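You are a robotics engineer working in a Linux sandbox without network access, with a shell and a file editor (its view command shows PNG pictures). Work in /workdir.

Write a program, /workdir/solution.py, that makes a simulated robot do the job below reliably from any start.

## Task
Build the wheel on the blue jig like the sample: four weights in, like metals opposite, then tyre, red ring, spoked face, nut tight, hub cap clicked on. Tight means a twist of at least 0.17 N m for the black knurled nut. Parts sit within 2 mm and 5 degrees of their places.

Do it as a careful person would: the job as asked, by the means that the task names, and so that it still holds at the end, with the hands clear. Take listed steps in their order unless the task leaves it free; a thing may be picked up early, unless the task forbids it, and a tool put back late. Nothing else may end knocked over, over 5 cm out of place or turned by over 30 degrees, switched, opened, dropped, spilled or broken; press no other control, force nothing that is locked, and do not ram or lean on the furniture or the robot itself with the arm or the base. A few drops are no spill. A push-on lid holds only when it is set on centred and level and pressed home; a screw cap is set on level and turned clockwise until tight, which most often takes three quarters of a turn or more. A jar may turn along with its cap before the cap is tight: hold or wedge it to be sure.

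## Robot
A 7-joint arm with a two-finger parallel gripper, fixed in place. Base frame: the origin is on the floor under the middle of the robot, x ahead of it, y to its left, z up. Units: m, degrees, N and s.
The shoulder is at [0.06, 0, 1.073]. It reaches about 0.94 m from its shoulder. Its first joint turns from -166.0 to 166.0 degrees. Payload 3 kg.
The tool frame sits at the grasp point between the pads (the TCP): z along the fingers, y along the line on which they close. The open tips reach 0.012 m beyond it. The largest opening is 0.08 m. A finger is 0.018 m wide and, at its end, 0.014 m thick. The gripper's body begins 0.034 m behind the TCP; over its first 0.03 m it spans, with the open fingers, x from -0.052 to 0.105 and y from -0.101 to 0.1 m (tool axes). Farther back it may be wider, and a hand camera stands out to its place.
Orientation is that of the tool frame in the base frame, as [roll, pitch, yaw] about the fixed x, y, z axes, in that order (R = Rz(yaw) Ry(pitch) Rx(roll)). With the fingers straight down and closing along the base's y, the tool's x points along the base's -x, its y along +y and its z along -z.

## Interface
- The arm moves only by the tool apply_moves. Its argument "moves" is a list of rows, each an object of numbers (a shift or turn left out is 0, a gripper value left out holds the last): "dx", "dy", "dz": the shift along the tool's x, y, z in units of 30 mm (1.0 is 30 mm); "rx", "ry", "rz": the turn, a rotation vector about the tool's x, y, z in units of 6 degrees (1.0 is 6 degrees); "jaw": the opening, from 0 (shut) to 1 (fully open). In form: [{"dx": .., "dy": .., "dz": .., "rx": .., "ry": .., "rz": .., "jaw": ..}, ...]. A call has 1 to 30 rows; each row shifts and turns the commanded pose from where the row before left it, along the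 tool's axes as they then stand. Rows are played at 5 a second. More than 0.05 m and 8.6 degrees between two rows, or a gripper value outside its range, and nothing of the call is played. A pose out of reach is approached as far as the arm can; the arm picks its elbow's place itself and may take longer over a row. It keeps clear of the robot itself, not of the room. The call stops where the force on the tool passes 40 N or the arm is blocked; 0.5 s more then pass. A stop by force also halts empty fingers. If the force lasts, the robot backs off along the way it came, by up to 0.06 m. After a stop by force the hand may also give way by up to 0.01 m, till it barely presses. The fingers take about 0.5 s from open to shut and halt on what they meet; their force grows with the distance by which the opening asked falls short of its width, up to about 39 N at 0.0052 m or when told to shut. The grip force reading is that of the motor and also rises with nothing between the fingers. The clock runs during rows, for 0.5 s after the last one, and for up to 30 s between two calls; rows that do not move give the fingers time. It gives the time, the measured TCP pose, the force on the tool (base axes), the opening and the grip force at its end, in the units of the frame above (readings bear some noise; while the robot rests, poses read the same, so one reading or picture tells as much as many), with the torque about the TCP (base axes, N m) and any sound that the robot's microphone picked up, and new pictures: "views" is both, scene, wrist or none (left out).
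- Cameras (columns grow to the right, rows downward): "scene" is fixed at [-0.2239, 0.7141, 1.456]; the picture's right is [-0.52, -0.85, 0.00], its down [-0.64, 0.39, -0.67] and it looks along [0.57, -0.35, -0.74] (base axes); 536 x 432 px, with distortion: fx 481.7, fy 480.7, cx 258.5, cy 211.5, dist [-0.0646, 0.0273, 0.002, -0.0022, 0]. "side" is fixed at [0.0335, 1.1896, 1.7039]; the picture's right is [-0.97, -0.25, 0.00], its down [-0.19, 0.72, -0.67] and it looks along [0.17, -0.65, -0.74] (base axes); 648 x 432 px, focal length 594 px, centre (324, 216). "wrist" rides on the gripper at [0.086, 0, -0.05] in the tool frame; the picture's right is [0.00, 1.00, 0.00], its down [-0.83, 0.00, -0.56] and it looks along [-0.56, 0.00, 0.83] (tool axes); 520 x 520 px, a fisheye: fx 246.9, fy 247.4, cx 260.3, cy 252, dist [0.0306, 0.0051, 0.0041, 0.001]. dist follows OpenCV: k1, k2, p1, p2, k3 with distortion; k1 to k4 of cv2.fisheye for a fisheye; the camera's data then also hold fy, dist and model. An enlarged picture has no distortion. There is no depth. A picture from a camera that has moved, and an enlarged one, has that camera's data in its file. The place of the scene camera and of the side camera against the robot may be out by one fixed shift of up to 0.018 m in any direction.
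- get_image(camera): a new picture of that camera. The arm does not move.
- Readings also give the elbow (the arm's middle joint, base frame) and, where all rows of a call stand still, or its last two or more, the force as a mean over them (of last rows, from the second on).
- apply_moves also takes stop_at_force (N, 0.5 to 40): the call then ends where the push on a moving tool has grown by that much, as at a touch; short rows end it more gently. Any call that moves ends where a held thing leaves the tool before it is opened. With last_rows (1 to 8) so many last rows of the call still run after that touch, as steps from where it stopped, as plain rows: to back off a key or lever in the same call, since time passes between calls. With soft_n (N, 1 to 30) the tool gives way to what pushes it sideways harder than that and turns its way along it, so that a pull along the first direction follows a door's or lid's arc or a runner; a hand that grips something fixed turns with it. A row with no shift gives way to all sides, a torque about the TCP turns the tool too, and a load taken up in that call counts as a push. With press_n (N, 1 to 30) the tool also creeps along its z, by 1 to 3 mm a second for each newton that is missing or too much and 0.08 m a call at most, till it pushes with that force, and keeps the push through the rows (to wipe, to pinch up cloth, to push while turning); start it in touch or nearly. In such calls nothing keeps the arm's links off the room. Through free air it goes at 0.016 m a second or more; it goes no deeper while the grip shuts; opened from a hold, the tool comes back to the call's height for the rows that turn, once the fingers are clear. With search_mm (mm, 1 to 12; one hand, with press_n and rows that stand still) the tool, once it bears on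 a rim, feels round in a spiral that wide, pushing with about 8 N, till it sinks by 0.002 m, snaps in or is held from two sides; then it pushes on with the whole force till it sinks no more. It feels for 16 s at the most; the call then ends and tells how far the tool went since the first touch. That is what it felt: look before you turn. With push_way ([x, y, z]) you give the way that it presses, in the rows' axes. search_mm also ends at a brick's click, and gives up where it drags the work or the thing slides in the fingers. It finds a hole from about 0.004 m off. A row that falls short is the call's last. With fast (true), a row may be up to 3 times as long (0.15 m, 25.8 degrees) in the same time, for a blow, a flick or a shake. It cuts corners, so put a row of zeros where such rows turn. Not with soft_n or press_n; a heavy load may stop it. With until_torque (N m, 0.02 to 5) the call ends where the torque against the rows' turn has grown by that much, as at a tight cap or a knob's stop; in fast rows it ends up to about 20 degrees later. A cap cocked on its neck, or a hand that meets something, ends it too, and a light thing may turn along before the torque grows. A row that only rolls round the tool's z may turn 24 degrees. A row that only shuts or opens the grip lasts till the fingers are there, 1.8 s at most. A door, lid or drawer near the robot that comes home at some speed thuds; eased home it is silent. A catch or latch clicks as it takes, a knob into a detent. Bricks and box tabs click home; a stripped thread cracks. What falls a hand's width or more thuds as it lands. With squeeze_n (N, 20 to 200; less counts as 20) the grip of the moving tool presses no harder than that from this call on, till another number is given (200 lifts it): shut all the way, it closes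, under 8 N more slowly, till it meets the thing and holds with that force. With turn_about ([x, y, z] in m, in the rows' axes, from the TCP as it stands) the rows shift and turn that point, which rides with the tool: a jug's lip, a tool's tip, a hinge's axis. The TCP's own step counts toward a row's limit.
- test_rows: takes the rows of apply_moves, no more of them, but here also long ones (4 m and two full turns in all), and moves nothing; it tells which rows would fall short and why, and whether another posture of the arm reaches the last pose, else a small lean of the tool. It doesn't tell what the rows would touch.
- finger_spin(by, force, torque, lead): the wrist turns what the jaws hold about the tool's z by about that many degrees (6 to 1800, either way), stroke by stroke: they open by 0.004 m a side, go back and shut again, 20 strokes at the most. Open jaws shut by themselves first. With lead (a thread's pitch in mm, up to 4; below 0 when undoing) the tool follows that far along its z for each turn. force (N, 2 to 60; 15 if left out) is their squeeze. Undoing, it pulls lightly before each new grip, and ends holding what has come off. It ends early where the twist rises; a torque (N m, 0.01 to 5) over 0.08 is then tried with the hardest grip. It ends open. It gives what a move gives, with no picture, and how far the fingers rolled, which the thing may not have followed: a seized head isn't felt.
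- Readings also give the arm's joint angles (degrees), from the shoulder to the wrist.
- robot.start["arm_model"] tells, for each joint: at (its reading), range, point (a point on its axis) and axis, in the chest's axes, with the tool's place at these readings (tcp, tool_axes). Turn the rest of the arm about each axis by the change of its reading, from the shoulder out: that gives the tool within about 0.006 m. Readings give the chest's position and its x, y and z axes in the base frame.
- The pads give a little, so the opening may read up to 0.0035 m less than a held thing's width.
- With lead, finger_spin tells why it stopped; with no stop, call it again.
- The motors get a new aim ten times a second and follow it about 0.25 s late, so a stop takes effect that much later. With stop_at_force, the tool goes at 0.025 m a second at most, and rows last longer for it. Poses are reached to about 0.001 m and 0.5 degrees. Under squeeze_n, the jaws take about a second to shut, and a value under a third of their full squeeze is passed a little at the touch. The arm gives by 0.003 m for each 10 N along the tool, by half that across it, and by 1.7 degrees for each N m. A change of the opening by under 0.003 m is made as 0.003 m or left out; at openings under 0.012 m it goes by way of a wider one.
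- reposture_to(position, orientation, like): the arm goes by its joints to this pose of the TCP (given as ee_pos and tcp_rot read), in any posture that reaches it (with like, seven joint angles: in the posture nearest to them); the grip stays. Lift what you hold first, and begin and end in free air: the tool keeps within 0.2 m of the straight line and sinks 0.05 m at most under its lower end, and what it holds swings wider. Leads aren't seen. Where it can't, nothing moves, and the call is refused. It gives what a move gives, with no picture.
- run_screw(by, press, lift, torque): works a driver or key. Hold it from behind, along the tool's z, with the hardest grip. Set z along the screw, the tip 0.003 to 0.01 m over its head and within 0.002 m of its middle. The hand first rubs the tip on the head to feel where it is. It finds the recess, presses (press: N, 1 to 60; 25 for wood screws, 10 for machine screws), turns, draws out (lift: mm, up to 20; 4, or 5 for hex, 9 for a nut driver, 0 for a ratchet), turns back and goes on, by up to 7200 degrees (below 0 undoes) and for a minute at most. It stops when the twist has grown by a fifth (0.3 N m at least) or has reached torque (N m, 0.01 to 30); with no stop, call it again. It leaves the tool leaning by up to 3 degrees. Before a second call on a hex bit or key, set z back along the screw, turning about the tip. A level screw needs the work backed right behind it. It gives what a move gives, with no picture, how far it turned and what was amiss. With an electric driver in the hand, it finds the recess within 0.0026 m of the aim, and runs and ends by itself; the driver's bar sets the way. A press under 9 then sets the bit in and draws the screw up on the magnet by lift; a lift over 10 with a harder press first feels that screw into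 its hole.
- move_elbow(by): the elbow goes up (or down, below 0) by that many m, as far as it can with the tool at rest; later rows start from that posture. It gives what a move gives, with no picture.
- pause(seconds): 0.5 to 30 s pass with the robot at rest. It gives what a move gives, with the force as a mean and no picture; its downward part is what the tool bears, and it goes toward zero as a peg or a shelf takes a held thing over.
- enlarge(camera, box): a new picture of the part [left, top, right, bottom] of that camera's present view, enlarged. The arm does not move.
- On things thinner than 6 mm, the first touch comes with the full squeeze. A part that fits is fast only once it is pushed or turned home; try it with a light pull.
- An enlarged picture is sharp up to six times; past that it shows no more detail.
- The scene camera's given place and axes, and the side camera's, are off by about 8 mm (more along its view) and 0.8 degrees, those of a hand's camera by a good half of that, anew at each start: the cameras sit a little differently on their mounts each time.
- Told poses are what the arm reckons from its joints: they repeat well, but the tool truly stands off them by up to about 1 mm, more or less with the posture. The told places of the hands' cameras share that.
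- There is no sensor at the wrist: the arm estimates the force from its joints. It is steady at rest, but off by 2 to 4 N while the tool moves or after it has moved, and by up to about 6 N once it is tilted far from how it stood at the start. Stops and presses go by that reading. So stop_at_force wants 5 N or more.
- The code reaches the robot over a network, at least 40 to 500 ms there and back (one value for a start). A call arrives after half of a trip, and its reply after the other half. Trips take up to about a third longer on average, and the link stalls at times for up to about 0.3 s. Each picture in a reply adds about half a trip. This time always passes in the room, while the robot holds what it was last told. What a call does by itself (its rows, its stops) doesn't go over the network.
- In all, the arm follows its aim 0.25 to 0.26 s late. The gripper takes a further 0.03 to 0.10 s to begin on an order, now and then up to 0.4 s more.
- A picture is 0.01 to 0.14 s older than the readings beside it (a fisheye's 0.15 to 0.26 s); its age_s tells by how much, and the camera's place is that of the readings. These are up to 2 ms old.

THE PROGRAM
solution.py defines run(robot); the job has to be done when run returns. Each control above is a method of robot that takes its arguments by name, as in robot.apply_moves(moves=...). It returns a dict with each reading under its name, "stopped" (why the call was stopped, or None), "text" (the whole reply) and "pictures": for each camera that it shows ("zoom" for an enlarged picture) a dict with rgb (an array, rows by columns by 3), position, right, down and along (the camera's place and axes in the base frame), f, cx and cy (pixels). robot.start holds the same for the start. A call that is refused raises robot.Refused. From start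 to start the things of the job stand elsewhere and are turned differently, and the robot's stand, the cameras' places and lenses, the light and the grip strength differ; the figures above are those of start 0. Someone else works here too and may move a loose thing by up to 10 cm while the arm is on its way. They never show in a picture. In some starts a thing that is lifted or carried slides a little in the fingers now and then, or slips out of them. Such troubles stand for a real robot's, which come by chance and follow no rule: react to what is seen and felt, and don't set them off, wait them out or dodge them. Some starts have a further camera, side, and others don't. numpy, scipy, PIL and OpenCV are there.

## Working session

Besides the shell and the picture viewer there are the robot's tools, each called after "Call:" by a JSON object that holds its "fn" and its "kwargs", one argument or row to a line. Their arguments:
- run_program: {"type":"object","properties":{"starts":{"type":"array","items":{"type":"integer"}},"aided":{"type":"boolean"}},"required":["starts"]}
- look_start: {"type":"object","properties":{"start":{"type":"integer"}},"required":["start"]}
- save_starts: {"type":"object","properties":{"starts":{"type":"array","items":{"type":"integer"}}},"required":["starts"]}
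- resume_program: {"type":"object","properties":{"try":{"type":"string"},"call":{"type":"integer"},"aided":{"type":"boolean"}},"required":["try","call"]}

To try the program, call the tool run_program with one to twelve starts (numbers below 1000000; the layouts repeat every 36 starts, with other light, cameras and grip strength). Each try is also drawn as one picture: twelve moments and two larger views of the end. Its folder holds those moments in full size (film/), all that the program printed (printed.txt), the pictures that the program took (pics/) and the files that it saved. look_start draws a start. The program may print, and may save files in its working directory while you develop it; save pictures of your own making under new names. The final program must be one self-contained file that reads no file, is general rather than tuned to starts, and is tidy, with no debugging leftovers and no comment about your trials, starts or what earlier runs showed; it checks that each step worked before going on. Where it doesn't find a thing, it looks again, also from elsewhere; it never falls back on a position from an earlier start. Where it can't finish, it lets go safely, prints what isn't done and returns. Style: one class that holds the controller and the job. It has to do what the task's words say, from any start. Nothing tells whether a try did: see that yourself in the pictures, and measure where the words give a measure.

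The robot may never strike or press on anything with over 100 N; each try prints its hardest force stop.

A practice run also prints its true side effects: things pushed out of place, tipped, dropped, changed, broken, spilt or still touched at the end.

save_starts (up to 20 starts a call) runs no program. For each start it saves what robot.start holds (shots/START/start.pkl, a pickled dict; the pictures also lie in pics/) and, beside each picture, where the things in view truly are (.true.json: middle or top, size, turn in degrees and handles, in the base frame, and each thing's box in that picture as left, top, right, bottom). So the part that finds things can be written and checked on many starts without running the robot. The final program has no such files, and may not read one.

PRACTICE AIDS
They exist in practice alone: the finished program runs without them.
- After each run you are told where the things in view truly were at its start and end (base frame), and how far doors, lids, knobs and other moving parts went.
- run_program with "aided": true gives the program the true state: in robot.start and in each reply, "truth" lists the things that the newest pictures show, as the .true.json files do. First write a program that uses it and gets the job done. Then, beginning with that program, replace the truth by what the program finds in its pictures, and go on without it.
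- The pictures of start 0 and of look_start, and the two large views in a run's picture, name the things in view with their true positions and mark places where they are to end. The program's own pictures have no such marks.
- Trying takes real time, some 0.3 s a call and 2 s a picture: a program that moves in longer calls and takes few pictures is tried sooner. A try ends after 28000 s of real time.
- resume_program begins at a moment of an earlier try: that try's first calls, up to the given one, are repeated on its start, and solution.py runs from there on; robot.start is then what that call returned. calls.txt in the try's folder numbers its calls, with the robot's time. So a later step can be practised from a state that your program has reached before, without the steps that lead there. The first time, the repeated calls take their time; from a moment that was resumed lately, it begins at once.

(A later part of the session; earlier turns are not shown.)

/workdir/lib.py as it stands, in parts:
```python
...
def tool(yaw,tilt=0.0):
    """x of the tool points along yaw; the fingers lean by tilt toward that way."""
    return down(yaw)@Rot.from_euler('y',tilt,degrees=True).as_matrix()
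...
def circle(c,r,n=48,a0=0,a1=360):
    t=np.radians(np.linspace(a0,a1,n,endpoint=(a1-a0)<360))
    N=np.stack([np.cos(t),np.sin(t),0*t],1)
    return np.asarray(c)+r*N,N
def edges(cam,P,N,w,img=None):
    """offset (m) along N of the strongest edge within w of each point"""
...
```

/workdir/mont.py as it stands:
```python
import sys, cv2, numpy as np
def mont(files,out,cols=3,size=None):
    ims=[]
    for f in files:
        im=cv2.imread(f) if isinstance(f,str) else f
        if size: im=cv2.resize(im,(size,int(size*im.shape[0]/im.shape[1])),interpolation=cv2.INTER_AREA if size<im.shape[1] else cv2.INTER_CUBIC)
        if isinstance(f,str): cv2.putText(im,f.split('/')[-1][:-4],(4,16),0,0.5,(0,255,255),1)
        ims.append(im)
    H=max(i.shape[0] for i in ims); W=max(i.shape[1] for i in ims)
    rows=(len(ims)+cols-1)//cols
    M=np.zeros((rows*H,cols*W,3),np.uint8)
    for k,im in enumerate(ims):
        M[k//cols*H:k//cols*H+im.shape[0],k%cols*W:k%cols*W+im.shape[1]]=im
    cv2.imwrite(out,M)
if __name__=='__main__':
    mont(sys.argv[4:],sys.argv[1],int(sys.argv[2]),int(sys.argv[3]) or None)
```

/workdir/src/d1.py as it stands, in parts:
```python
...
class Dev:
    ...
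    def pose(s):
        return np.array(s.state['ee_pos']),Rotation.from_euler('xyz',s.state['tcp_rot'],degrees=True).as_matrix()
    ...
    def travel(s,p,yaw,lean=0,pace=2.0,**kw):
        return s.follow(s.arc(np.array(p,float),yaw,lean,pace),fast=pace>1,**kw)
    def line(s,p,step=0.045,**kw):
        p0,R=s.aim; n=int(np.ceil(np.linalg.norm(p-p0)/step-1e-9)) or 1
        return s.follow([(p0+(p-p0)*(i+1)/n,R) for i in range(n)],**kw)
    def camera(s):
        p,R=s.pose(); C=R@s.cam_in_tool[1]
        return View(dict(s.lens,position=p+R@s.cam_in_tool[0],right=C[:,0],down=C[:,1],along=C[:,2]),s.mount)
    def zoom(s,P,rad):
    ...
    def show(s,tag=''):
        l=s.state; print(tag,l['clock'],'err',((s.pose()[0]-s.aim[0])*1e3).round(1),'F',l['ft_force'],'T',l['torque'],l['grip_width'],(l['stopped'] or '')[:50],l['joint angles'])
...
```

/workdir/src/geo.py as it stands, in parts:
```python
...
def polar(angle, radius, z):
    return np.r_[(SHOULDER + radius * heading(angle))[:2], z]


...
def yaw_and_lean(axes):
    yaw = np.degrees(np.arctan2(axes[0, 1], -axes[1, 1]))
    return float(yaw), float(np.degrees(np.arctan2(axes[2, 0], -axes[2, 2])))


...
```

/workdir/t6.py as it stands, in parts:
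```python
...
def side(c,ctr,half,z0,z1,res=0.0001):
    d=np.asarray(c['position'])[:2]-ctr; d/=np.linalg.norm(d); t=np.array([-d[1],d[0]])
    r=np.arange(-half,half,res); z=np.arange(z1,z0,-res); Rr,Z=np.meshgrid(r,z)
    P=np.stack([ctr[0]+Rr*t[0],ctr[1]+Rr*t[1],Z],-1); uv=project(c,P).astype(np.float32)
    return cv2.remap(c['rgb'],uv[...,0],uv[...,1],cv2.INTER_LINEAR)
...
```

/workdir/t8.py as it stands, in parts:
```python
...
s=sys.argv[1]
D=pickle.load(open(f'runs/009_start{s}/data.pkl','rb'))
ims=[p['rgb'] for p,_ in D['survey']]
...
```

View /workdir/tmp/a.png

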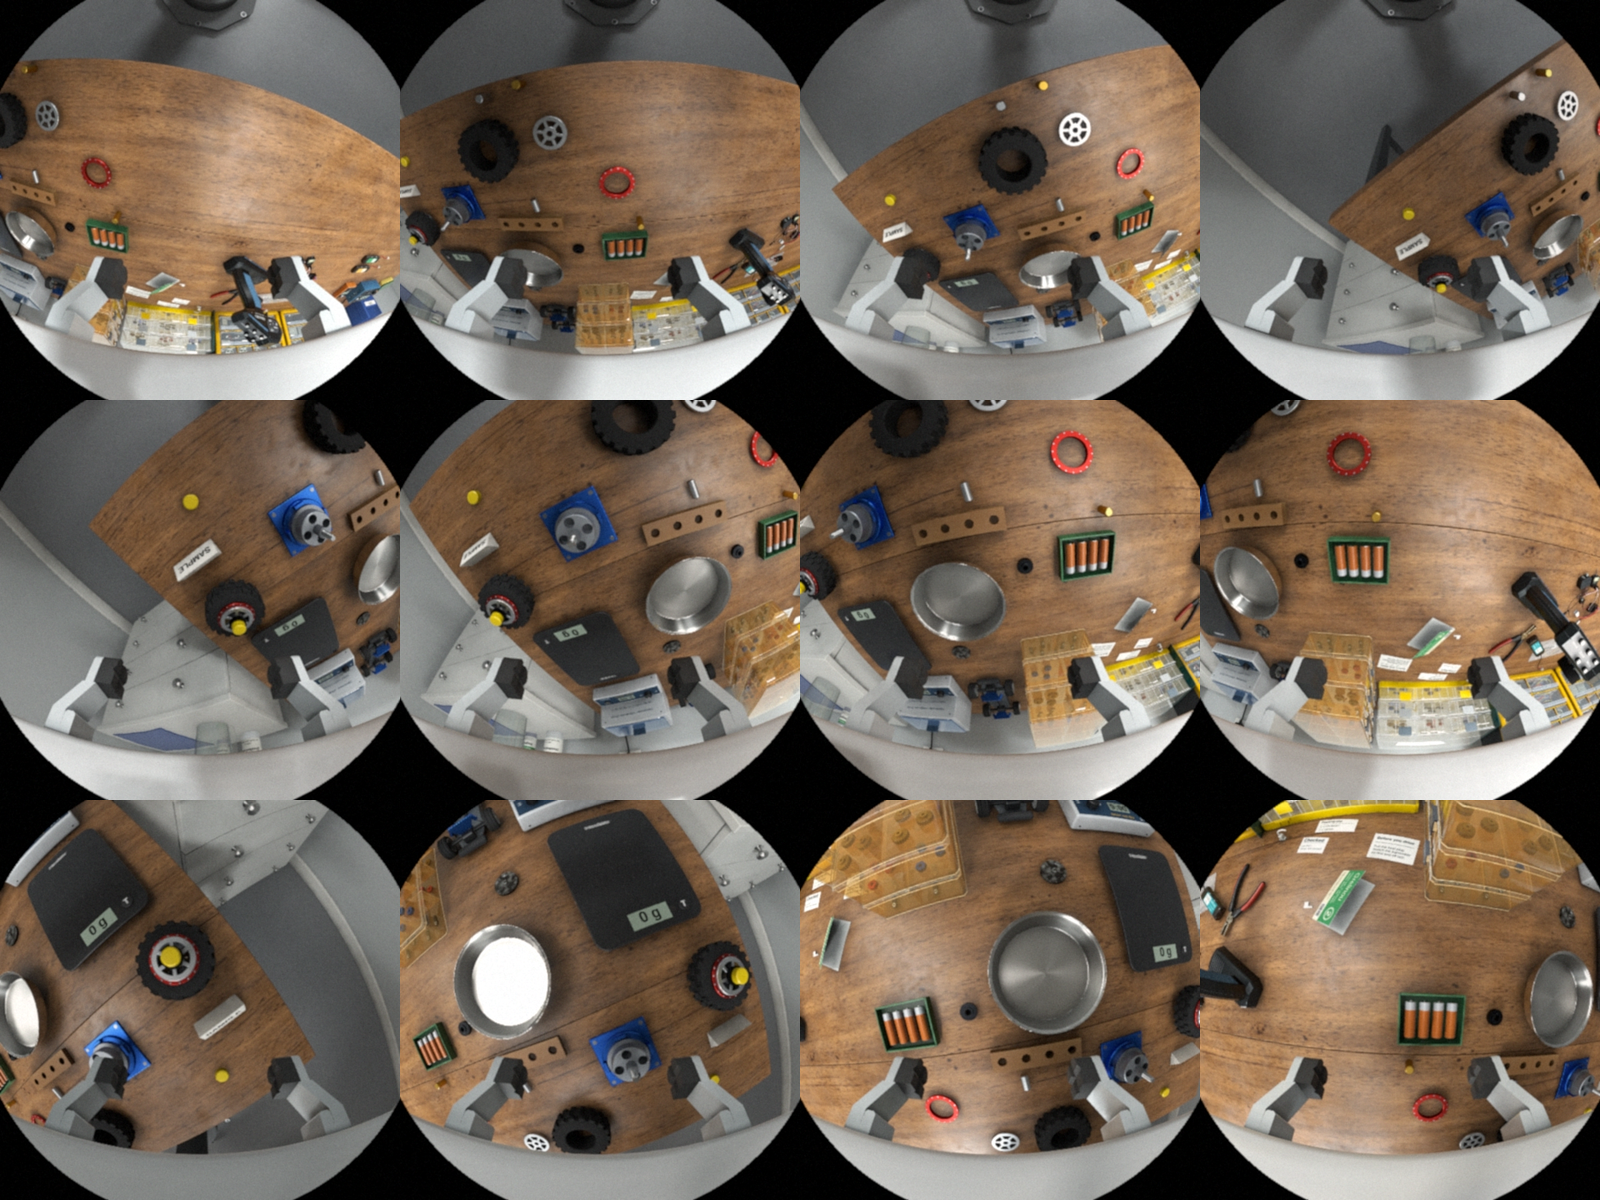

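View /workdir/tmp/b.png

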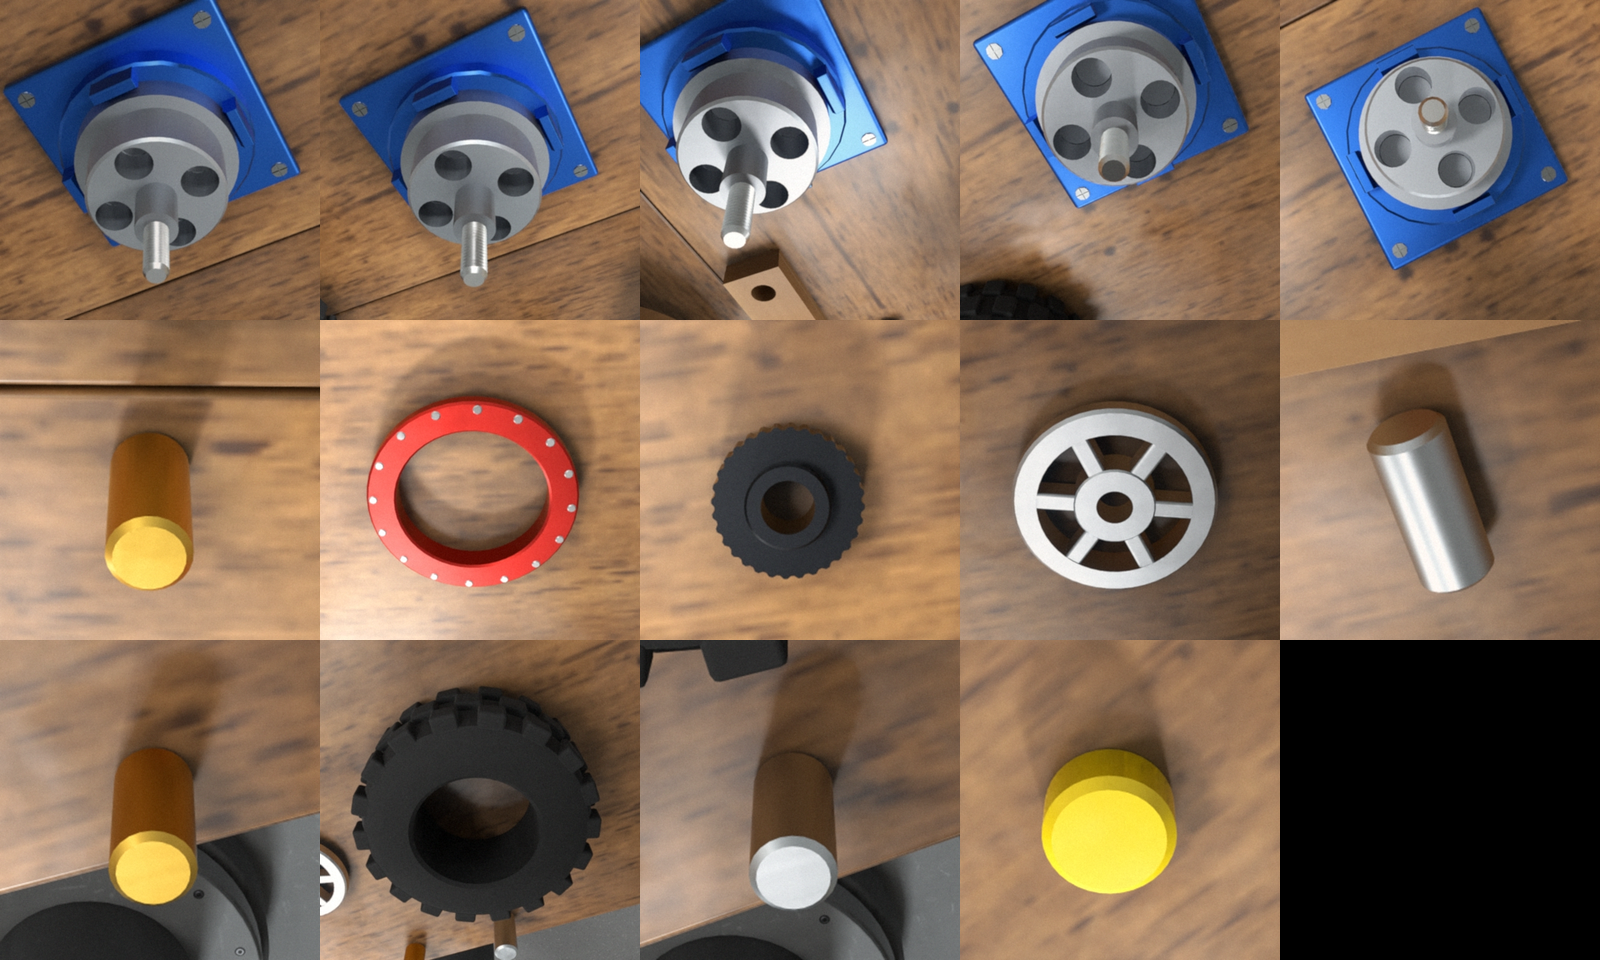

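```bash
cd /workdir && python3 - <<'E'
import pickle
s=pickle.load(open('shots/6/start.pkl','rb'))
print(s['arm_model'])
import numpy as np
for k in range(36):
    s=pickle.load(open(f'shots/{k}/start.pkl','rb')); print(k,s['ee_pos'],s['tcp_rot'],s['joint angles'][6],end=' | ')
E
sed -n '/^import pickle/,/^def jig_guess/p' src/d1.py | head -n -1 > src/dev.py
cat > src/d2.py <<'E'
def run(robot):
    a=Dev(robot); az=105
    a.travel(polar(az,0.66,0.95),az+360,0,rest=2); a.show('t')
    a.state=robot.move_elbow(by=0.3); a.show('elbow'); print(a.state['text'][:200])
    for sw,leans in [(360,(0,20,40,55,70,80)),(180,(-15,-25,-35,-50)),(270,(45,65,80))]:
        a.travel(polar(az,0.68,0.92),az+sw,0,jaw=0.012); 
        for le in leans:
            try:
                a.travel(polar(az,0.70,0.86),az+sw,le,pace=1,rest=2); a.show(f'{sw} {le}')
                if np.linalg.norm(a.pose()[0]-polar(az,0.70,0.86))>0.01: break
                a.line(polar(az,0.70,0.755),stop_at_force=6)
                print('   touch z',round(a.state['ee_pos'][2]*1e3-750,1),'lean',round(yaw_and_lean(a.pose()[1])[1],1),a.state['ft_force'],a.state['torque'])
                a.line(polar(az,0.70,0.86))
            except robot.Refused as e: print(e)
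        a.travel(polar(az,0.68,0.92),az+sw,0,pace=1)
E
cat src/geo.py src/dev.py src/d2.py > solution.py
```

```text
{'at': [45.08, -19.51, 0.06, 140.62, 0.02, 58.88, 45.14], 'range': [[-164.0, 164.0], [-99.0, 99.0], [-164.0, 164.0], [6.0, 174.0], [-164.0, 164.0], [-33.0, 179.0], [-209.0, 119.0]], 'point': [[0.06, 0.0, 0.0], [0.06, 0.0, 0.0], [-0.0145, -0.0747, 0.2978], [0.0403, -0.0196, 0.3254], [0.3023, 0.2436, 0.1977], [0.3023, 0.2436, 0.1977], [0.3644, 0.306, 0.0907]], 'axis': [[0.0, 0.0, 1.0], [-0.7081, 0.7061, 0.0], [-0.2359, -0.2365, 0.9426], [-0.7089, 0.7053, -0.0004], [0.6041, 0.6068, -0.5166], [-0.7087, 0.7055, -0.0001], [0.0003, 0.0002, -1.0]], 'slides': [False, False, False, False, False, False, False], 'tcp': [0.3644, 0.306, -0.0093], 'tool_axes': [[-1.0, 0.0001, -0.0003], [0.0001, 1.0, 0.0002], [0.0003, 0.0002, -1.0]]}
0 [0.328, 0.3577, 1.0962] [-180.0, 0.0, -180.0] 53.0 | 1 [-0.0704, 0.4046, 1.0362] [179.9, 0.0, -179.9] 99.7 | 2 [-0.0423, 0.4368, 1.0298] [180.0, 0.0, 180.0] 89.2 | 3 [-0.0643, 0.4106, 1.0354] [180.0, 0.0, 180.0] 96.9 | 4 [0.0081, 0.4657, 1.0926] [-179.9, -0.1, 179.8] 84.0 | 5 [-0.1537, 0.4605, 1.104] [-180.0, 0.0, -180.0] 112.4 | 6 [0.3643, 0.306, 1.0637] [-180.0, 0.0, -180.0] 45.1 | 7 [-0.0034, 0.426, 1.0565] [-180.0, 0.0, 180.0] 84.1 | 8 [0.0188, 0.455, 1.0737] [-180.0, 0.0, 180.0] 86.0 | 9 [0.4225, 0.216, 1.0228] [-180.0, 0.0, 180.0] 30.7 | 10 [0.3113, 0.4314, 1.0769] [-180.0, 0.0, -179.9] 59.6 | 11 [-0.023, 0.434, 1.0685] [-179.9, 0.0, -179.9] 83.9 | 12 [0.0275, 0.5127, 1.0163] [179.8, 0.0, -179.9] 93.1 | 13 [0.3265, 0.3715, 1.0869] [180.0, -0.1, 180.0] 54.0 | 14 [-0.0072, 0.3964, 1.0659] [-180.0, -0.1, 180.0] 82.7 | 15 [0.3758, 0.3036, 1.0513] [-180.0, 0.0, -179.9] 43.8 | 16 [0.1414, 0.362, 1.1123] [-180.0, 0.0, -180.0] 76.9 | 17 [-0.1151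, 0.4677, 1.0195] [-180.0, 0.0, -180.0] 106.9 | 18 [0.5036, 0.1919, 1.0949] [-180.0, 0.0, 180.0] 23.4 | 19 [0.1026, 0.5371, 1.0393] [179.8, -0.1, 179.9] 85.5 | 20 [0.2633, 0.4627, 1.0954] [180.0, 0.0, -180.0] 66.2 | 21 [0.4323, 0.2205, 1.0441] [180.0, 0.0, 180.0] 30.2 | 22 [0.237, 0.4481, 1.0136] [-180.0, 0.0, -180.0] 68.4 | 23 [-0.1047, 0.4382, 1.1147] [179.9, 0.0, -180.0] 104.0 | 24 [0.3561, 0.4322, 1.0599] [-180.0, 0.0, -180.0] 55.6 | 25 [0.3655, 0.4239, 1.0078] [-179.9, -0.1, 179.9] 54.3 | 26 [-0.0052, 0.4533, 1.0642] [-180.0, -0.1, -180.0] 84.5 | 27 [0.3637, 0.1979, 1.1092] [-180.0, 0.0, -180.0] 33.1 | 28 [0.0366, 0.4365, 1.0484] [180.0, -0.3, 179.8] 82.7 | 29 [0.3267, 0.3948, 1.018] [179.9, 0.1, 180.0] 55.9 | 30 [0.3288, 0.3565, 1.0945] [-180.0, 0.0, 179.9] 52.9 | 31 [0.0716, 0.4452, 1.0309] [-180.0, 0.0, -180.0] 83.1 | 32 [-0.0564, 0.4065, 1.0278] [-180.0, 0.0, -180.0] 95.5 | 33 [0.3582, 0.4301, 1.0558] [-180.0, -0.1, -180.0] 55.3 | 34 [0.3666, 0.3179, 1.0677] [180.0, 0.0, 180.0] 45.6 | 35 [0.3089, 0.3735, 1.1067] [-180.0, 0.1, -179.8] 57.4 | 
```

Call:
{"fn": "run_program", "kwargs": {
  "starts": [6],
  "aided": true
}}

```text
start 6: the program ran to its end; ended at 90 s after 39 calls; force stops 3, the hardest at 40 N; side effects: none; picture: runs/010_start6/film.png
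truly, at the start (base frame, m): brass wheel weight middle [0.043, 0.732, 0.763], turned 5.0 degrees; brass wheel weight middle [0.201, 0.483, 0.763], turned -30.0 degrees; steel wheel weight middle [0.227, 0.681, 0.756], turned -176.0 degrees; steel wheel weight middle [0.259, 0.489, 0.763], turned 69.0 degrees; knobbly crawler tyre middle [0.274, 0.568, 0.768], turned 2.0 degrees; red bead ring middle [0.083, 0.65, 0.754], turned -140.0 degrees; spoked wheel face middle [0.173, 0.558, 0.754], turned -16.0 degrees; black knurled nut middle [0.168, 0.803, 0.757], turned 101.0 degrees; yellow hub cap middle [0.511, 0.552, 0.755], turned -109.0 degrees
truly, at the end (base frame, m): brass wheel weight middle [0.043, 0.732, 0.763], turned 5.0 degrees; brass wheel weight middle [0.201, 0.483, 0.763], turned -30.0 degrees; steel wheel weight middle [0.227, 0.681, 0.756], turned -176.0 degrees; steel wheel weight middle [0.259, 0.489, 0.763], turned 69.0 degrees; knobbly crawler tyre middle [0.274, 0.568, 0.768], turned 2.0 degrees; red bead ring middle [0.083, 0.65, 0.754], turned -140.0 degrees; spoked wheel face middle [0.173, 0.558, 0.754], turned -16.0 degrees; black knurled nut middle [0.168, 0.803, 0.757], turned 101.0 degrees; yellow hub cap middle [0.511, 0.552, 0.755], turned -109.0 degrees; brake knob middle [-0.224, 0.816, 0.909], turned to -0.0 degrees (shut -120.0, open 120.0); steering rate knob middle [-0.243, 0.828, 0.919], turned to -0.0 degrees (shut -120.0, open 120.0); throttle rate knob middle [-0.233, 0.844, 0.919], turned to -0.0 degrees (shut -120.0, open 120.0); steering trim knob middle [-0.262, 0.839, 0.929], turned to -0.0 degrees (shut -120.0, open 120.0); throttle trim knob middle [-0.253, 0.856, 0.929], turned to -0.0 degrees (shut -120.0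, open 120.0); transmitter middle [-0.27, 0.855, 0.846], turned -31.0 degrees; fresh cell middle [0.041, 0.8, 0.759], turned 0.0 degrees
truly, parts that move: steering wheel turns from 0 (shut) to 35 (open) degrees: -0 at the start, -0 to -0 on the way, -0 at the end; brake knob turns from -120 (shut) to 120 (open) degrees: -0 at the start, -0 to -0 on the way, -0 at the end; steering rate knob turns from -120 (shut) to 120 (open) degrees: -0 at the start, -0 to -0 on the way, -0 at the end; throttle rate knob turns from -120 (shut) to 120 (open) degrees: -0 at the start, -0 to -0 on the way, -0 at the end; steering trim knob turns from -120 (shut) to 120 (open) degrees: -0 at the start, -0 to -0 on the way, -0 at the end; throttle trim knob turns from -120 (shut) to 120 (open) degrees: -0 at the start, -0 to -0 on the way, -0 at the end
0.6, 0.6] T [0.1, 0.28, 0.1] 0.08  [78.2, 30.2, 30.9, 99.6, -18.4, 55.3, -168.8]
elbow 6.4 err [ 0.1  0.3 -0.4] F [2.3, -0.2, 0.5] T [0.06, 0.4, 0.17] 0.08  [88.6, 27.7, 18.7, 99.9, -10.7, 54.0, -173.4]
clock: 6.4
ee_pos: [-0.1107, 0.6378, 0.9496]
tcp_rot: [179.9, -0.1, 105.0]
ft_force: [2.3, -0.2, 0.5]
torque: [0.06, 0.4, 0.17]
grip_width: 0.08
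grip_force: 0.0
joint angles: [88.6, 27.7, 18.7, 99.9, 
360 0 9.3 err [-0.1  0.5 -0.2] F [2.5, -0.1, 1.5] T [0.11, 0.37, 0.25] 0.0116  [92.0, 42.2, 15.7, 90.0, -13.9, 49.8, -172.1]
   touch z 12.7 lean -0.1 [1.3, -0.9, 3.5] [0.11, 0.12, 0.2]
360 20 17.8 err [ 0.4 -0.1 -0.2] F [-0.9, -0.7, -0.6] T [0.06, 0.07, -0.1] 0.0116  [91.4, 36.5, 13.2, 107.1, -19.8, 18.2, -166.4]
   touch z 14.7 lean 19.8 [-1.0, -0.4, 2.0] [0.09, -0.13, 0.04]
360 40 26.3 err [ 0.1  0.2 -0.1] F [1.1, -1.0, -1.4] T [0.16, 0.37, 0.04] 0.0116  [108.2, 38.2, -7.8, 115.3, -22.6, -14.7, -157.0]
   touch z 15.3 lean 40.1 [-0.6, -2.2, 1.0] [-0.01, 0.08, -0.07]
360 55 34.5 err [-0.4  0.2  0.6] F [-0.2, -0.9, -1.4] T [0.06, 0.18, -0.15] 0.0116  [112.9, 43.0, -10.7, 117.4, -8.4, -32.7, -167.3]
   touch z 102.5 lean 52.3 [1.1, -1.1, -1.7] [0.14, 0.27, -0.03]
360 70 38.2 err [-0.4  0.4  0.4] F [0.4, -0.4, -1.5] T [0.09, 0.22, -0.32] 0.0116  [103.3, 42.5, 2.3, 117.5, 1.5, -32.3, -182.7]
   touch z 107.3 lean 52.3 [0.5, -1.1, 1.0] [-0.1, 0.25, -0.16]
360 80 41.9 err [-0.1  0.4  0.6] F [0.5, 0.0, -1.0] T [-0.04, 0.22, -0.13] 0.0116  [104.8, 42.7, 0.2, 117.5, -0.3, -33.0, -180.0]
   touch z 108.4 lean 52.3 [-0.3, -0.3, -0.2] [-0.14, 0.08, -0.11]
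180 -15 51.5 err [-0.2 -0.2  0.3] F [1.6, 0.1, 0.1] T [0.17, 0.27, 0.05] 0.0116  [116.8, 36.8, -12.2, 103.9, 14.8, 25.6, -9.5]
   touch z 14.4 lean -14.9 [1.3, -2.4, 2.2] [0.14, 0.21, 0.07]
180 -25 60.0 err [1.2 0.3 0.1] F [0.7, -1.4, 0.9] T [0.13, 0.17, -0.11] 0.0116  [112.1, 35.6, -6.1, 110.5, 15.6, 9.1, -11.6]
   touch z 15.0 lean -25.2 [0.7, -1.7, 1.2] [0.04, 0.14, -0.06]
180 -35 68.2 err [-0.   0.1  0.6] F [0.4, -0.5, -0.6] T [-0.02, 0.16, -0.2] 0.0116  [106.7, 36.6, 0.7, 114.7, 14.9, -6.7, -13.1]
   touch z 15.2 lean -35.2 [0.6, -1.7, 1.0] [0.14, 0.22, -0.04]
180 -50 76.6 err [0.2 0.3 0. ] F [-0.7, -0.1, -0.5] T [-0.07, 0.13, -0.16] 0.0116  [98.1, 41.9, 9.8, 117.3, 9.4, -29.2, -12.9]
   touch z 52.1 lean -49.8 [0.8, -1.4, -0.1] [0.0, 0.22, -0.09]
270 45 87.8 err [0. 0. 0.] F [1.2, 0.7, 2.8] T [-0.2, 0.46, -0.1] 0.0116 stopped in row 6: the arm was blocked (arm near th [111.0, 42.4, 1.4, 86.8, -38.5, 62.0, -61.2]
```

```bash
cd /workdir && cat runs/010_start6/calls.txt | cut -c1-260 | tail -32; ls runs/010_start6/film
```

```text
8 22.8 s apply_moves
9 24.3 s apply_moves
10 26.3 s apply_moves
11 31.4 s apply_moves
12 32.8 s apply_moves
13 34.5 s apply_moves
14 35.8 s apply_moves
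15 36.9 s apply_moves
16 38.2 s apply_moves
17 39.4 s apply_moves
18 40.5 s apply_moves
19 41.9 s apply_moves
20 43.0 s apply_moves
21 44.1 s apply_moves
22 46.4 s apply_moves
23 49.8 s apply_moves
24 51.5 s apply_moves
25 56.7 s apply_moves
26 58.2 s apply_moves
27 60.0 s apply_moves
28 65.0 s apply_moves
29 66.5 s apply_moves
30 68.2 s apply_moves
31 73.3 s apply_moves
32 74.8 s apply_moves
33 76.6 s apply_moves
34 79.8 s apply_moves
35 81.2 s apply_moves
36 83.6 s apply_moves
37 85.7 s apply_moves
38 87.8 s apply_moves
39 89.7 s apply_moves
00_0s.png
01_6s.png
02_14s.png
03_31s.png
04_37s.png
05_43s.png
06_50s.png
07_57s.png
08_65s.png
09_80s.png
10_86s.png
11_90s.png
```

View /workdir/runs/010_start6/film.png

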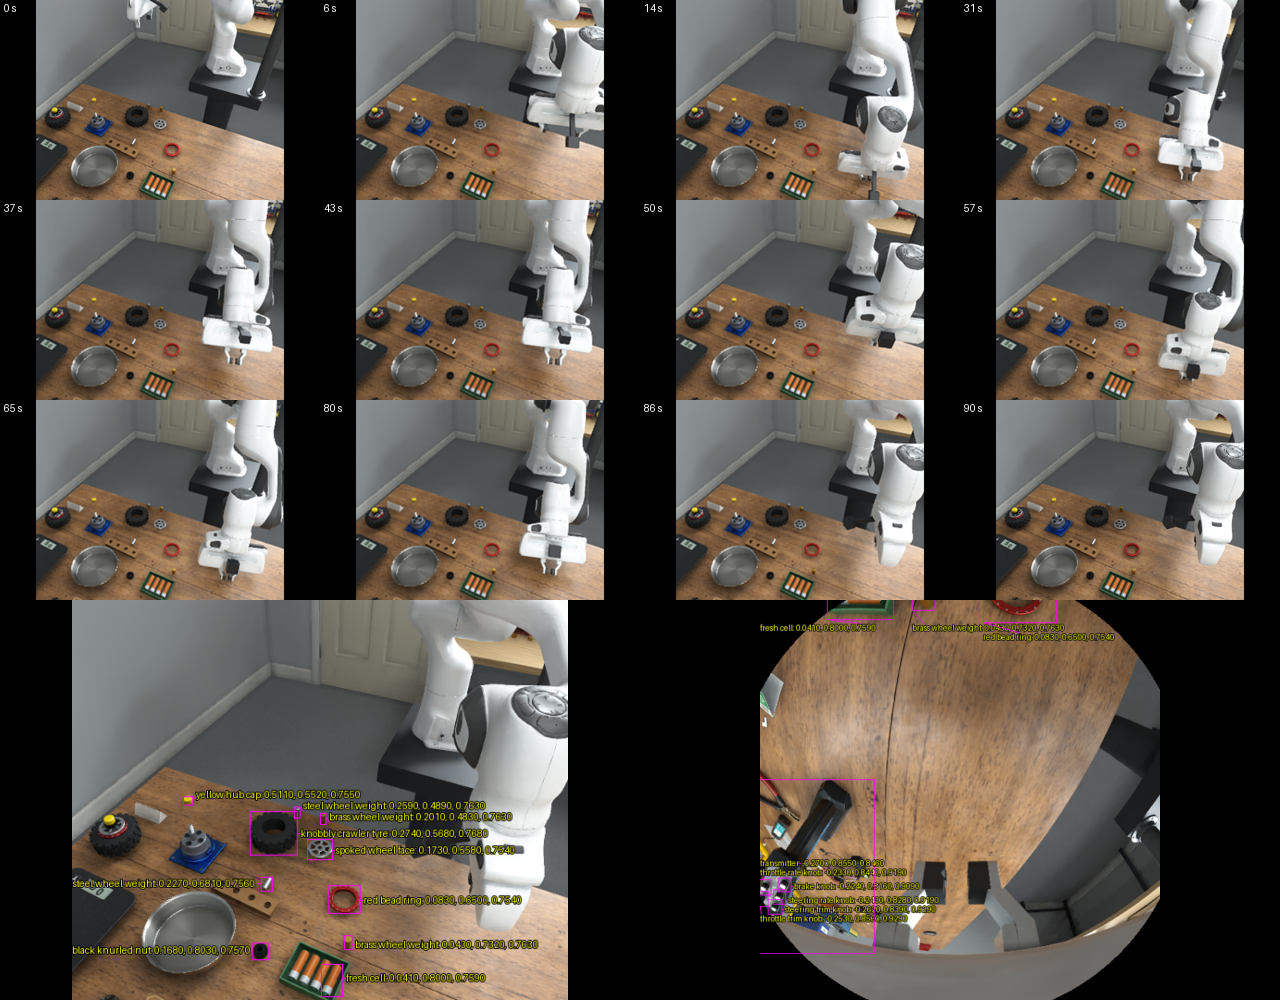

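```bash
cd /workdir && cat > src/a_geo.py <<'E'
from collections import namedtuple
from types import SimpleNamespace

import cv2
import numpy as np
from scipy.optimize import least_squares
from scipy.spatial.transform import Rotation

MM = 0.001
UP = np.array([0.0, 0.0, 1.0])
BENCH = 0.75

# The arm: its shoulder and the lengths that decide its reach.
SHOULDER = np.array([0.06, 0.0, 1.073])
UPPER_ARM, FOREARM, WRIST_OFFSET, HAND_LENGTH = 0.3266, 0.3928, 0.088, 0.207

Pose = namedtuple("Pose", "at axes")
View = namedtuple("View", "picture at axes")
Shape = namedtuple("Shape", "circles walls solid radius height")


# ---------------------------------------------------------------- geometry

def unit(v):
    return v / np.linalg.norm(v, axis=-1, keepdims=True)


def heading(degrees):
    a = np.radians(degrees)
    return np.stack([np.cos(a), np.sin(a), np.zeros_like(a)], -1)


def azimuth(v):
    return np.degrees(np.arctan2(v[..., 1], v[..., 0]))


def apart(a, b):
    """The distance between two places, seen from above."""
    return np.linalg.norm((a - b)[..., :2], axis=-1)


def turn(vector):
    """The rotation matrix of a rotation vector in degrees."""
    return Rotation.from_rotvec(np.asarray(vector, float), degrees=True).as_matrix()


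def turn_between(a, b):
    """The rotation vector, in degrees along a's own axes, that takes the axes a to b."""
    return Rotation.from_matrix(a.T @ b).as_rotvec(degrees=True)


def upright(at, spin=0.0):
    return Pose(np.asarray(at, float), turn(spin * UP))


def tilt(pose):
    return float(np.degrees(np.arccos(np.clip(pose.axes[2, 2], -1.0, 1.0))))


def compose(a, b):
    return Pose(a.at + a.axes @ b.at, a.axes @ b.axes)


def inverse(a):
    return Pose(-a.at @ a.axes, a.axes.T)


def nudged(pose, step):
    """The pose shifted by step[:3] mm and turned by step[3:] degrees along its own axes."""
    return compose(pose, Pose(np.asarray(step[:3]) * MM, turn(step[3:])))


def bearing(p):
    return azimuth(p - SHOULDER)


def polar(angle, radius, z):
    return np.r_[(SHOULDER + radius * heading(angle))[:2], z]


def hand_axes(yaw, lean=0.0):
    """Fingers down, the camera's side toward yaw, the finger tips leaning that way."""
    return Rotation.from_euler("ZYX", [yaw, -lean, 180.0], degrees=True).as_matrix()


def yaw_and_lean(axes):
    yaw = np.arctan2(axes[0, 1], -axes[1, 1])
    return np.degrees(yaw), np.degrees(np.arctan2(axes[2, 0], -axes[2, 2]))


def swing(p, yaw):
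    """The hand's yaw as the last joint feels it: 180 has the camera on the robot's side."""
    return (yaw - bearing(p) - 46.0) % 360.0 + 46.0


def spare_reach(tool):
    """How much farther the arm could stretch with the tool at this pose."""
    flange = tool.at - HAND_LENGTH * tool.axes[:, 2] - SHOULDER
    along = flange @ tool.axes[:, 2]
    across = np.sqrt(max(flange @ flange - along ** 2, 0.0))
    return UPPER_ARM + FOREARM - float(np.hypot(across - WRIST_OFFSET, along))


# ---------------------------------------------------------------- the parts

def turned(*outlines, holes=(), ragged=np.inf):
    """A round part from its (radius, height) outlines in mm; edges past `ragged` aren't fitted."""
    solid = np.zeros((800, 600), np.uint8)
    circles, walls = list(holes), []
    for outline in outlines:
        mirrored = [(r or -1, z) for r, z in outline]
        cv2.fillPoly(solid, [np.int32(np.round(np.array(mirrored) * 10)) + (0, 10)], 1)
        circles += [(0, 0, r, z) for r, z in outline if 0 < r < ragged]
        walls += [(r, low, high) for (r, low), (same, high) in zip(outline, outline[1:])
                  if r == same and high > low + 2 and r < ragged]
    radius, height = np.concatenate(outlines).max(0) * MM
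    return Shape(circles, walls, cv2.erode(solid, np.ones((3, 3))) > 0, radius, height)


POCKET_CIRCLE = 16.0
BARREL = turned([(0, 0), (29, 0), (29, 10), (23, 10), (23, 28), (7, 28), (7, 44), (4, 44),
                 (4, 64.8), (2.8, 66), (0, 66)],
                holes=[(*POCKET_CIRCLE * heading(a)[:2], 6.3, 28) for a in (0, 90, 180, 270)])
WEIGHT = turned([(0, 0), (5, 0), (6, 1), (6, 25), (5, 26), (0, 26)])
TYRE = turned([(24.7, 0), (42, 0), (44, 2), (44, 34), (42, 36), (24.7, 36), (23.2, 34.5), (23.2, 1.5)], ragged=40)
RING = turned([(20.8, 0), (22.8, 0), (22.8, 3), (29, 3), (29, 7), (20.8, 7)])
FACE = turned([(18.8, 0), (20.5, 0), (20.5, 3), (25, 3), (25, 8.5), (18.8, 8.5)],
              [(4.3, 0), (10, 0), (10, 8.5), (4.3, 8.5)])
NUT = turned([(4.3, 0), (12, 0), (12, 9.5), (7, 9.5), (7, 13.5), (4.3, 13.5)])
CAP = turned([(0, 0), (10, 0), (10, 9.4), (8.4, 11), (0, 11)])
E
cat > src/b_vis.py <<'E'


# ---------------------------------------------------------------- pictures

def view_of(picture, mount=np.zeros(6)):
    """A picture with its camera's pose, corrected by the error of the camera's mount."""
    told = Rotation.from_matrix(np.stack([picture[k] for k in ("right", "down", "along")], 1))
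    return View(picture, *nudged(Pose(np.asarray(picture["position"]), told.as_matrix()), mount))


def project(view, points):
    lens = view.picture
    q = (points - view.at) @ view.axes
    k = lens.get("dist")
    if lens.get("model") == "fisheye":
        r = np.hypot(q[..., 0], q[..., 1]) + 1e-9
        t = np.arctan2(r, q[..., 2])
        s = t * t
        xy = q[..., :2] * (t * (1 + s * (k[0] + s * (k[1] + s * (k[2] + s * k[3])))) / r)[..., None]
    else:
        xy = q[..., :2] / np.maximum(q[..., 2:], 1e-6)
        if k is not None:
            s = np.minimum((xy * xy).sum(-1, keepdims=True), 1.0)
            xy = xy * (1 + s * (k[0] + s * k[1]))
    return (lens["cx"], lens["cy"]) + xy * (lens["f"], lens.get("fy", lens["f"]))


def in_frame(view, pixels):
    height, width = view.picture["rgb"].shape[:2]
    return ((pixels > 3) & (pixels < (width - 4, height - 4))).all(-1)


def sample(image, pixels):
    """The image's values at a two-dimensional array of pixels."""
    return cv2.remap(image, np.float32(pixels), None, cv2.INTER_LINEAR)


def is_inside(shape, pose, points):
    q = (points - pose.at) @ pose.axes / (0.1 * MM)
    rows = np.clip(np.int32(q[..., 2] + 10.5), 0, shape.solid.shape[0] - 1)
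    columns = np.minimum(np.int32(np.hypot(q[..., 0], q[..., 1]) + 0.5), shape.solid.shape[1] - 1)
    return shape.solid[rows, columns]


def finger_thickness(z):
    """In mm, at z mm along the tool."""
    return np.interp(-z, (-12, 6, 24, 34), (14, 15.5, 26, 26))


def is_finger(tool, opening, points):
    x, y, z = np.moveaxis((points - tool.at) @ tool.axes / MM, -1, 0)
    depth = np.abs(y) - opening / MM / 2
    return (np.abs(x) < 10) & (z < 13) & (depth > 0.3) & (depth < finger_thickness(z) + 1)


def edges_of(shape, eye):
    """Points on a shape's edges and on its outline as seen from `eye`, and the edges' directions."""
    points, ways = [], []
    for x, y, r, z in shape.circles:
        angles = np.linspace(0, 360, int(30 + 2.5 * r), endpoint=False)
        points.append((x, y, z) + r * heading(angles))
        ways.append(heading(angles + 90))
    for r, low, high in shape.walls:
        half = np.degrees(np.arccos(min(r * MM / np.hypot(*eye[:2]), 1.0)))
        heights = np.arange(low + 0.7, high - 0.5, 1.0)[:, None]
        for angle in azimuth(eye) + np.array([-half, half]):
            points.append(r * heading(angle) + heights * UP)
            ways.append(np.ones_like(heights) * UP)
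    return np.concatenate(points) * MM, np.concatenate(ways)


def visible_edges(view, group, pose, is_screen):
    """The edges that show of a group of (shape, pose within the group), in the group's axes."""
    points, ways = [], []
    for shape, place in group:
        whole = compose(pose, place)
        on, along = edges_of(shape, (view.at - whole.at) @ whole.axes)
        points.append(place.at + on @ place.axes.T)
        ways.append(along @ place.axes.T)
    points, ways = np.concatenate(points), np.concatenate(ways)
    world = pose.at + points @ pose.axes.T
    steps = np.r_[np.arange(0.4, 6, 0.4), np.arange(6, 75, 1.0)] * MM
    rays = world[:, None] + unit(view.at - world)[:, None] * steps[:, None]
    hidden = is_screen(rays)
    for shape, place in group:
        hidden |= is_inside(shape, compose(pose, place), rays)
    shown = ~hidden.any(1) & in_frame(view, project(view, world))
    return points[shown], ways[shown]


def edge_pixels(view, pose, points, ways):
    """Where edge points lie in the picture, and the normals of their edges there."""
    pixels = project(view, pose.at + points @ pose.axes.T)
    ahead = unit(project(view, pose.at + (points + 0.1 * MM * ways) @ pose.axes.T) - pixels)
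    return pixels, ahead[:, ::-1] * (1, -1)


def slopes(rgb, blur):
    """The colour gradients along the columns and rows, and the strength from which one counts."""
    soft = cv2.GaussianBlur(np.float32(rgb), (0, 0), blur)
    across, down = (cv2.Sobel(soft, cv2.CV_32F, *way, scale=0.125) for way in ((1, 0), (0, 1)))
    return across, down, (1.2 + 0.022 * soft.mean(-1)) / np.sqrt(blur)


def best_shift(field, pixels, normals, reach):
    """The shift in the picture that lays the most model edges on like-directed picture edges."""
    steps = np.arange(-int(reach / 2), int(reach / 2) + 1) * 2
    shifts = np.stack(np.meshgrid(steps, steps), -1).reshape(-1, 2)
    shifts = shifts[np.hypot(*shifts.T) <= reach]
    doubled = np.stack([normals[:, 0] ** 2 - normals[:, 1] ** 2, 2 * normals.prod(1)], -1)
    scores = np.concatenate([(sample(field, block[:, None] + pixels) * doubled).sum((1, 2))
                             for block in np.array_split(shifts, len(shifts) // 4000 + 1)])
    return shifts[scores.argmax()], scores.max() / (len(pixels) + 20)


def snap(gradients, pixels, normals, window):
    """For each edge point: how far along its normal the picture's edge lies, and how sure it is."""
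    offsets = np.arange(-window - 1, window + 1.1, 0.5)
    across, down, floor = (sample(g, pixels[:, None] + normals[:, None] * offsets[:, None]) for g in gradients)
    nx, ny = normals[:, 0, None, None], normals[:, 1, None, None]
    strength = np.linalg.norm(across * nx + down * ny, axis=-1)
    askew = np.linalg.norm(across * ny - down * nx, axis=-1)
    sure = np.clip(strength ** 2 - 3 * askew ** 2, 0, None) / (strength ** 2 + floor ** 2 + 1e-6)
    before, at, after = strength[:, :-2], strength[:, 1:-1], strength[:, 2:]
    peaks = (at >= before) & (at > after)
    merit = peaks * sure[:, 1:-1] * np.exp(-0.5 * (offsets[1:-1] / window) ** 2)
    best = np.arange(len(pixels)), merit.argmax(1)
    bend = np.maximum(2 * at[best] - before[best] - after[best], 1e-6)
    fine = np.clip(0.25 * (after[best] - before[best]) / bend, -0.25, 0.25)
    return offsets[1:-1][best[1]] + fine, (peaks * sure[:, 1:-1])[best]


def fit_pose(view, group, guesses, spread, reach, is_screen):
    """Lays a group's edges on the picture. Returns its pose and the share of its edges found.

    The search runs `reach` mm round each guess; `spread` tells how free the pose is along and
    about its own axes (mm, degrees); `is_screen` tells which points lie in something else.
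    """
    rgb, spread = view.picture["rgb"], np.asarray(spread, float)
    across, down, floor = slopes(rgb, 2.0)
    field = np.stack([(across ** 2 - down ** 2).sum(-1), 2 * (across * down).sum(-1)], -1)
    field /= ((across ** 2 + down ** 2).sum(-1) + floor ** 2)[..., None]
    scale = view.picture["f"] * MM / np.linalg.norm(guesses[0].at - view.at)
    ranked = []
    for guess in guesses:
        points, ways = visible_edges(view, group, guess, is_screen)
        if len(points) >= 15:
            pixels, normals = edge_pixels(view, guess, points, ways)
            ranked.append((*best_shift(field, pixels, normals, reach * scale), guess, points, ways))
    gradients, found = slopes(rgb, 1.0), [(guesses[0], 0.0)]
    for shift, _, guess, points, ways in sorted(ranked, key=lambda entry: -entry[1])[:3]:
        step = np.zeros(6)
        for window in (0, 6, 5, 4, 3, 2, 2, 1.5):
            pose = nudged(guess, step)
            if window in (6, 3):
                points, ways = visible_edges(view, group, pose, is_screen)
                if len(points) < 15:
                    break
            pixels, normals = edge_pixels(view, pose, points, ways)
            offsets, sure = snap(gradients, pixels, normals, window) if window else (normals @ shift, 1.0)
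            moved = [edge_pixels(view, nudged(guess, step + d), points, ways)[0] for d in 0.01 * np.eye(6)]
            jacobian = 100 * ((moved - pixels) * normals).sum(-1).T * spread
            change = np.zeros(6)
            for _ in range(6):
                misses = (offsets - jacobian @ change) / (0.4 * window or np.inf)
                weighted = jacobian.T * sure / (1 + misses ** 2) ** 2 * 100 / len(points)
                change = np.linalg.solve(weighted @ jacobian + np.eye(6), weighted @ offsets - step / spread)
            step = step + change * spread
        else:
            found.append((nudged(guess, step), float((sure * (np.abs(offsets) < 1.2)).mean())))
    return max(found, key=lambda entry: entry[1])
E
cat > dv.py <<'E'
exec(open('src/a_geo.py').read()+open('src/b_vis.py').read())
import pickle,time
from mont import mont
np.set_printoptions(precision=2,suppress=True,linewidth=170)
none=lambda r: np.zeros(r.shape[:-1],bool)
ID=upright((0,0,0))
def overlay(view,group,pose,scr=none,im=None):
    im=view.picture['rgb'][...,::-1].copy() if im is None else im
    p,w=visible_edges(view,group,pose,scr)
    if len(p)==0: return im
    px,n=edge_pixels(view,pose,p,w); o,s=snap(slopes(view.picture['rgb'],1.0),px,n,1.5)
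    for u,oo,ss in zip(px,o,s):
        cv2.circle(im,tuple(np.int32(u*16)),16,(0,255,0) if ss>0.4 and abs(oo)<1.2 else (255,0,255),-1,cv2.LINE_AA,4)
    return im
def load(s): return pickle.load(open(f'runs/009_start{s}/data.pkl','rb'))
E
cat > t9.py <<'E'
from dv import *
ims=[]
for s in (6,8,27,26,33,29):
    D=load(s); B=[t for t in D['truth'] if t['name'].startswith('grey rim')][0]
    J=np.r_[D['jig'][:2],0.766]
    for i,p in enumerate(D['cal']):
        v=view_of(p); t=time.time()
        pose,q=fit_pose(v,[(BARREL,ID)],[upright(J+[0,0,dz],a) for a in range(0,90,10) for dz in (0,)],(20,20,10,2,2,10),30 if i==0 else 15,none)
        if i==0: J=np.r_[pose.at[:2],0.766]
        print(s,i,(pose.at-np.r_[B['centre'][:2],0.766])*1e3,turn_between(np.eye(3),pose.axes),round(q,2),round(time.time()-t,1))
        if s in (6,27): ims.append(overlay(v,[(BARREL,ID)],pose))
mont(ims[:8],'tmp/a.png',4)
E
python3 t9.py
```

```text
6 0 [ 2.36 -0.62  5.7 ] [-0.18 -0.15  0.42] 0.58 1.6
6 1 [ 2.54 -0.73  6.1 ] [-0.22 -0.16  0.34] 0.57 0.4
6 2 [1.05 2.31 6.03] [ 0.32 -0.09  0.35] 0.58 0.4
6 3 [-1.9   0.36  5.88] [0.25 0.27 0.43] 0.69 0.4
6 4 [-2.95 -1.56  4.75] [-0.07  0.21  0.48] 0.77 0.4
8 0 [-1.44  4.96  1.47] [-0.05 -0.12  0.4 ] 0.57 1.5
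8 1 [-1.26  4.88  1.43] [-0.01 -0.1   0.4 ] 0.57 0.4
8 2 [-3.59 -0.71  1.03] [-0.01 -0.04 90.36] 0.66 0.4
8 3 [ 2.25 -3.12  0.81] [-0.02 -0.04 90.39] 0.69 0.4
8 4 [ 2.23 -2.83 -0.83] [-0.2   0.02  0.35] 0.74 0.3
27 0 [ 0.13  0.11 -2.25] [-0.47  0.63  0.12] 0.5 1.5
27 1 [ 1.61  1.48 -5.34] [-0.11 -0.32 -0.21] 0.52 0.3
27 2 [-2.38  1.76 -5.01] [ 0.17 -0.14 -0.18] 0.64 0.3
27 3 [-2.16 -1.21 -5.89] [-0.26  0.62 -0.22] 0.79 0.3
27 4 [-0.61  1.6  -5.75] [ 0.05  0.24 -0.01] 0.75 0.4
26 0 [-0.41  3.91 -3.91] [0.28 0.08 0.56] 0.6 1.5
26 1 [ 0.09  3.2  -3.37] [0.34 0.03 0.48] 0.58 0.4
26 2 [-2.37  1.99 -4.38] [-0.01  0.35  0.54] 0.61 0.3
26 3 [-0.7   0.41 -4.52] [-0.09 -0.2   0.46] 0.71 0.3
26 4 [ 0.26  2.15 -4.3 ] [-0.33 -0.25  0.34] 0.8 0.3
33 0 [-1.77 -3.99  1.65] [-1.2   0.84 -1.83] 0.3 1.5
33 1 [ 4.06  3.04 -7.7 ] [-0.13  0.09  0.1 ] 0.56 0.3
33 2 [-2.61  2.13 -8.61] [-0.13 -0.26  0.03] 0.66 0.4
33 3 [-0.58 -1.56 -4.09] [ 0.81 -0.49 -0.2 ] 0.41 0.4
33 4 [-0.14  0.01 -5.65] [ 0.68  0.13 -0.2 ] 0.46 0.3
29 0 [ 1.57 -1.93  7.16] [-0.1  -0.07 44.67] 0.57 1.4
29 1 [ 1.19 -1.44  7.44] [-0.09  0.07 44.67] 0.58 0.4
29 2 [ 2.42 -0.79  6.85] [-0.04 -0.04 44.66] 0.59 0.4
29 3 [0.65 0.3  7.09] [ 0.01 -0.07 44.62] 0.69 0.4
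29 4 [-1.72  0.16  6.45] [ 0.24 -0.28 44.74] 0.79 0.3
```

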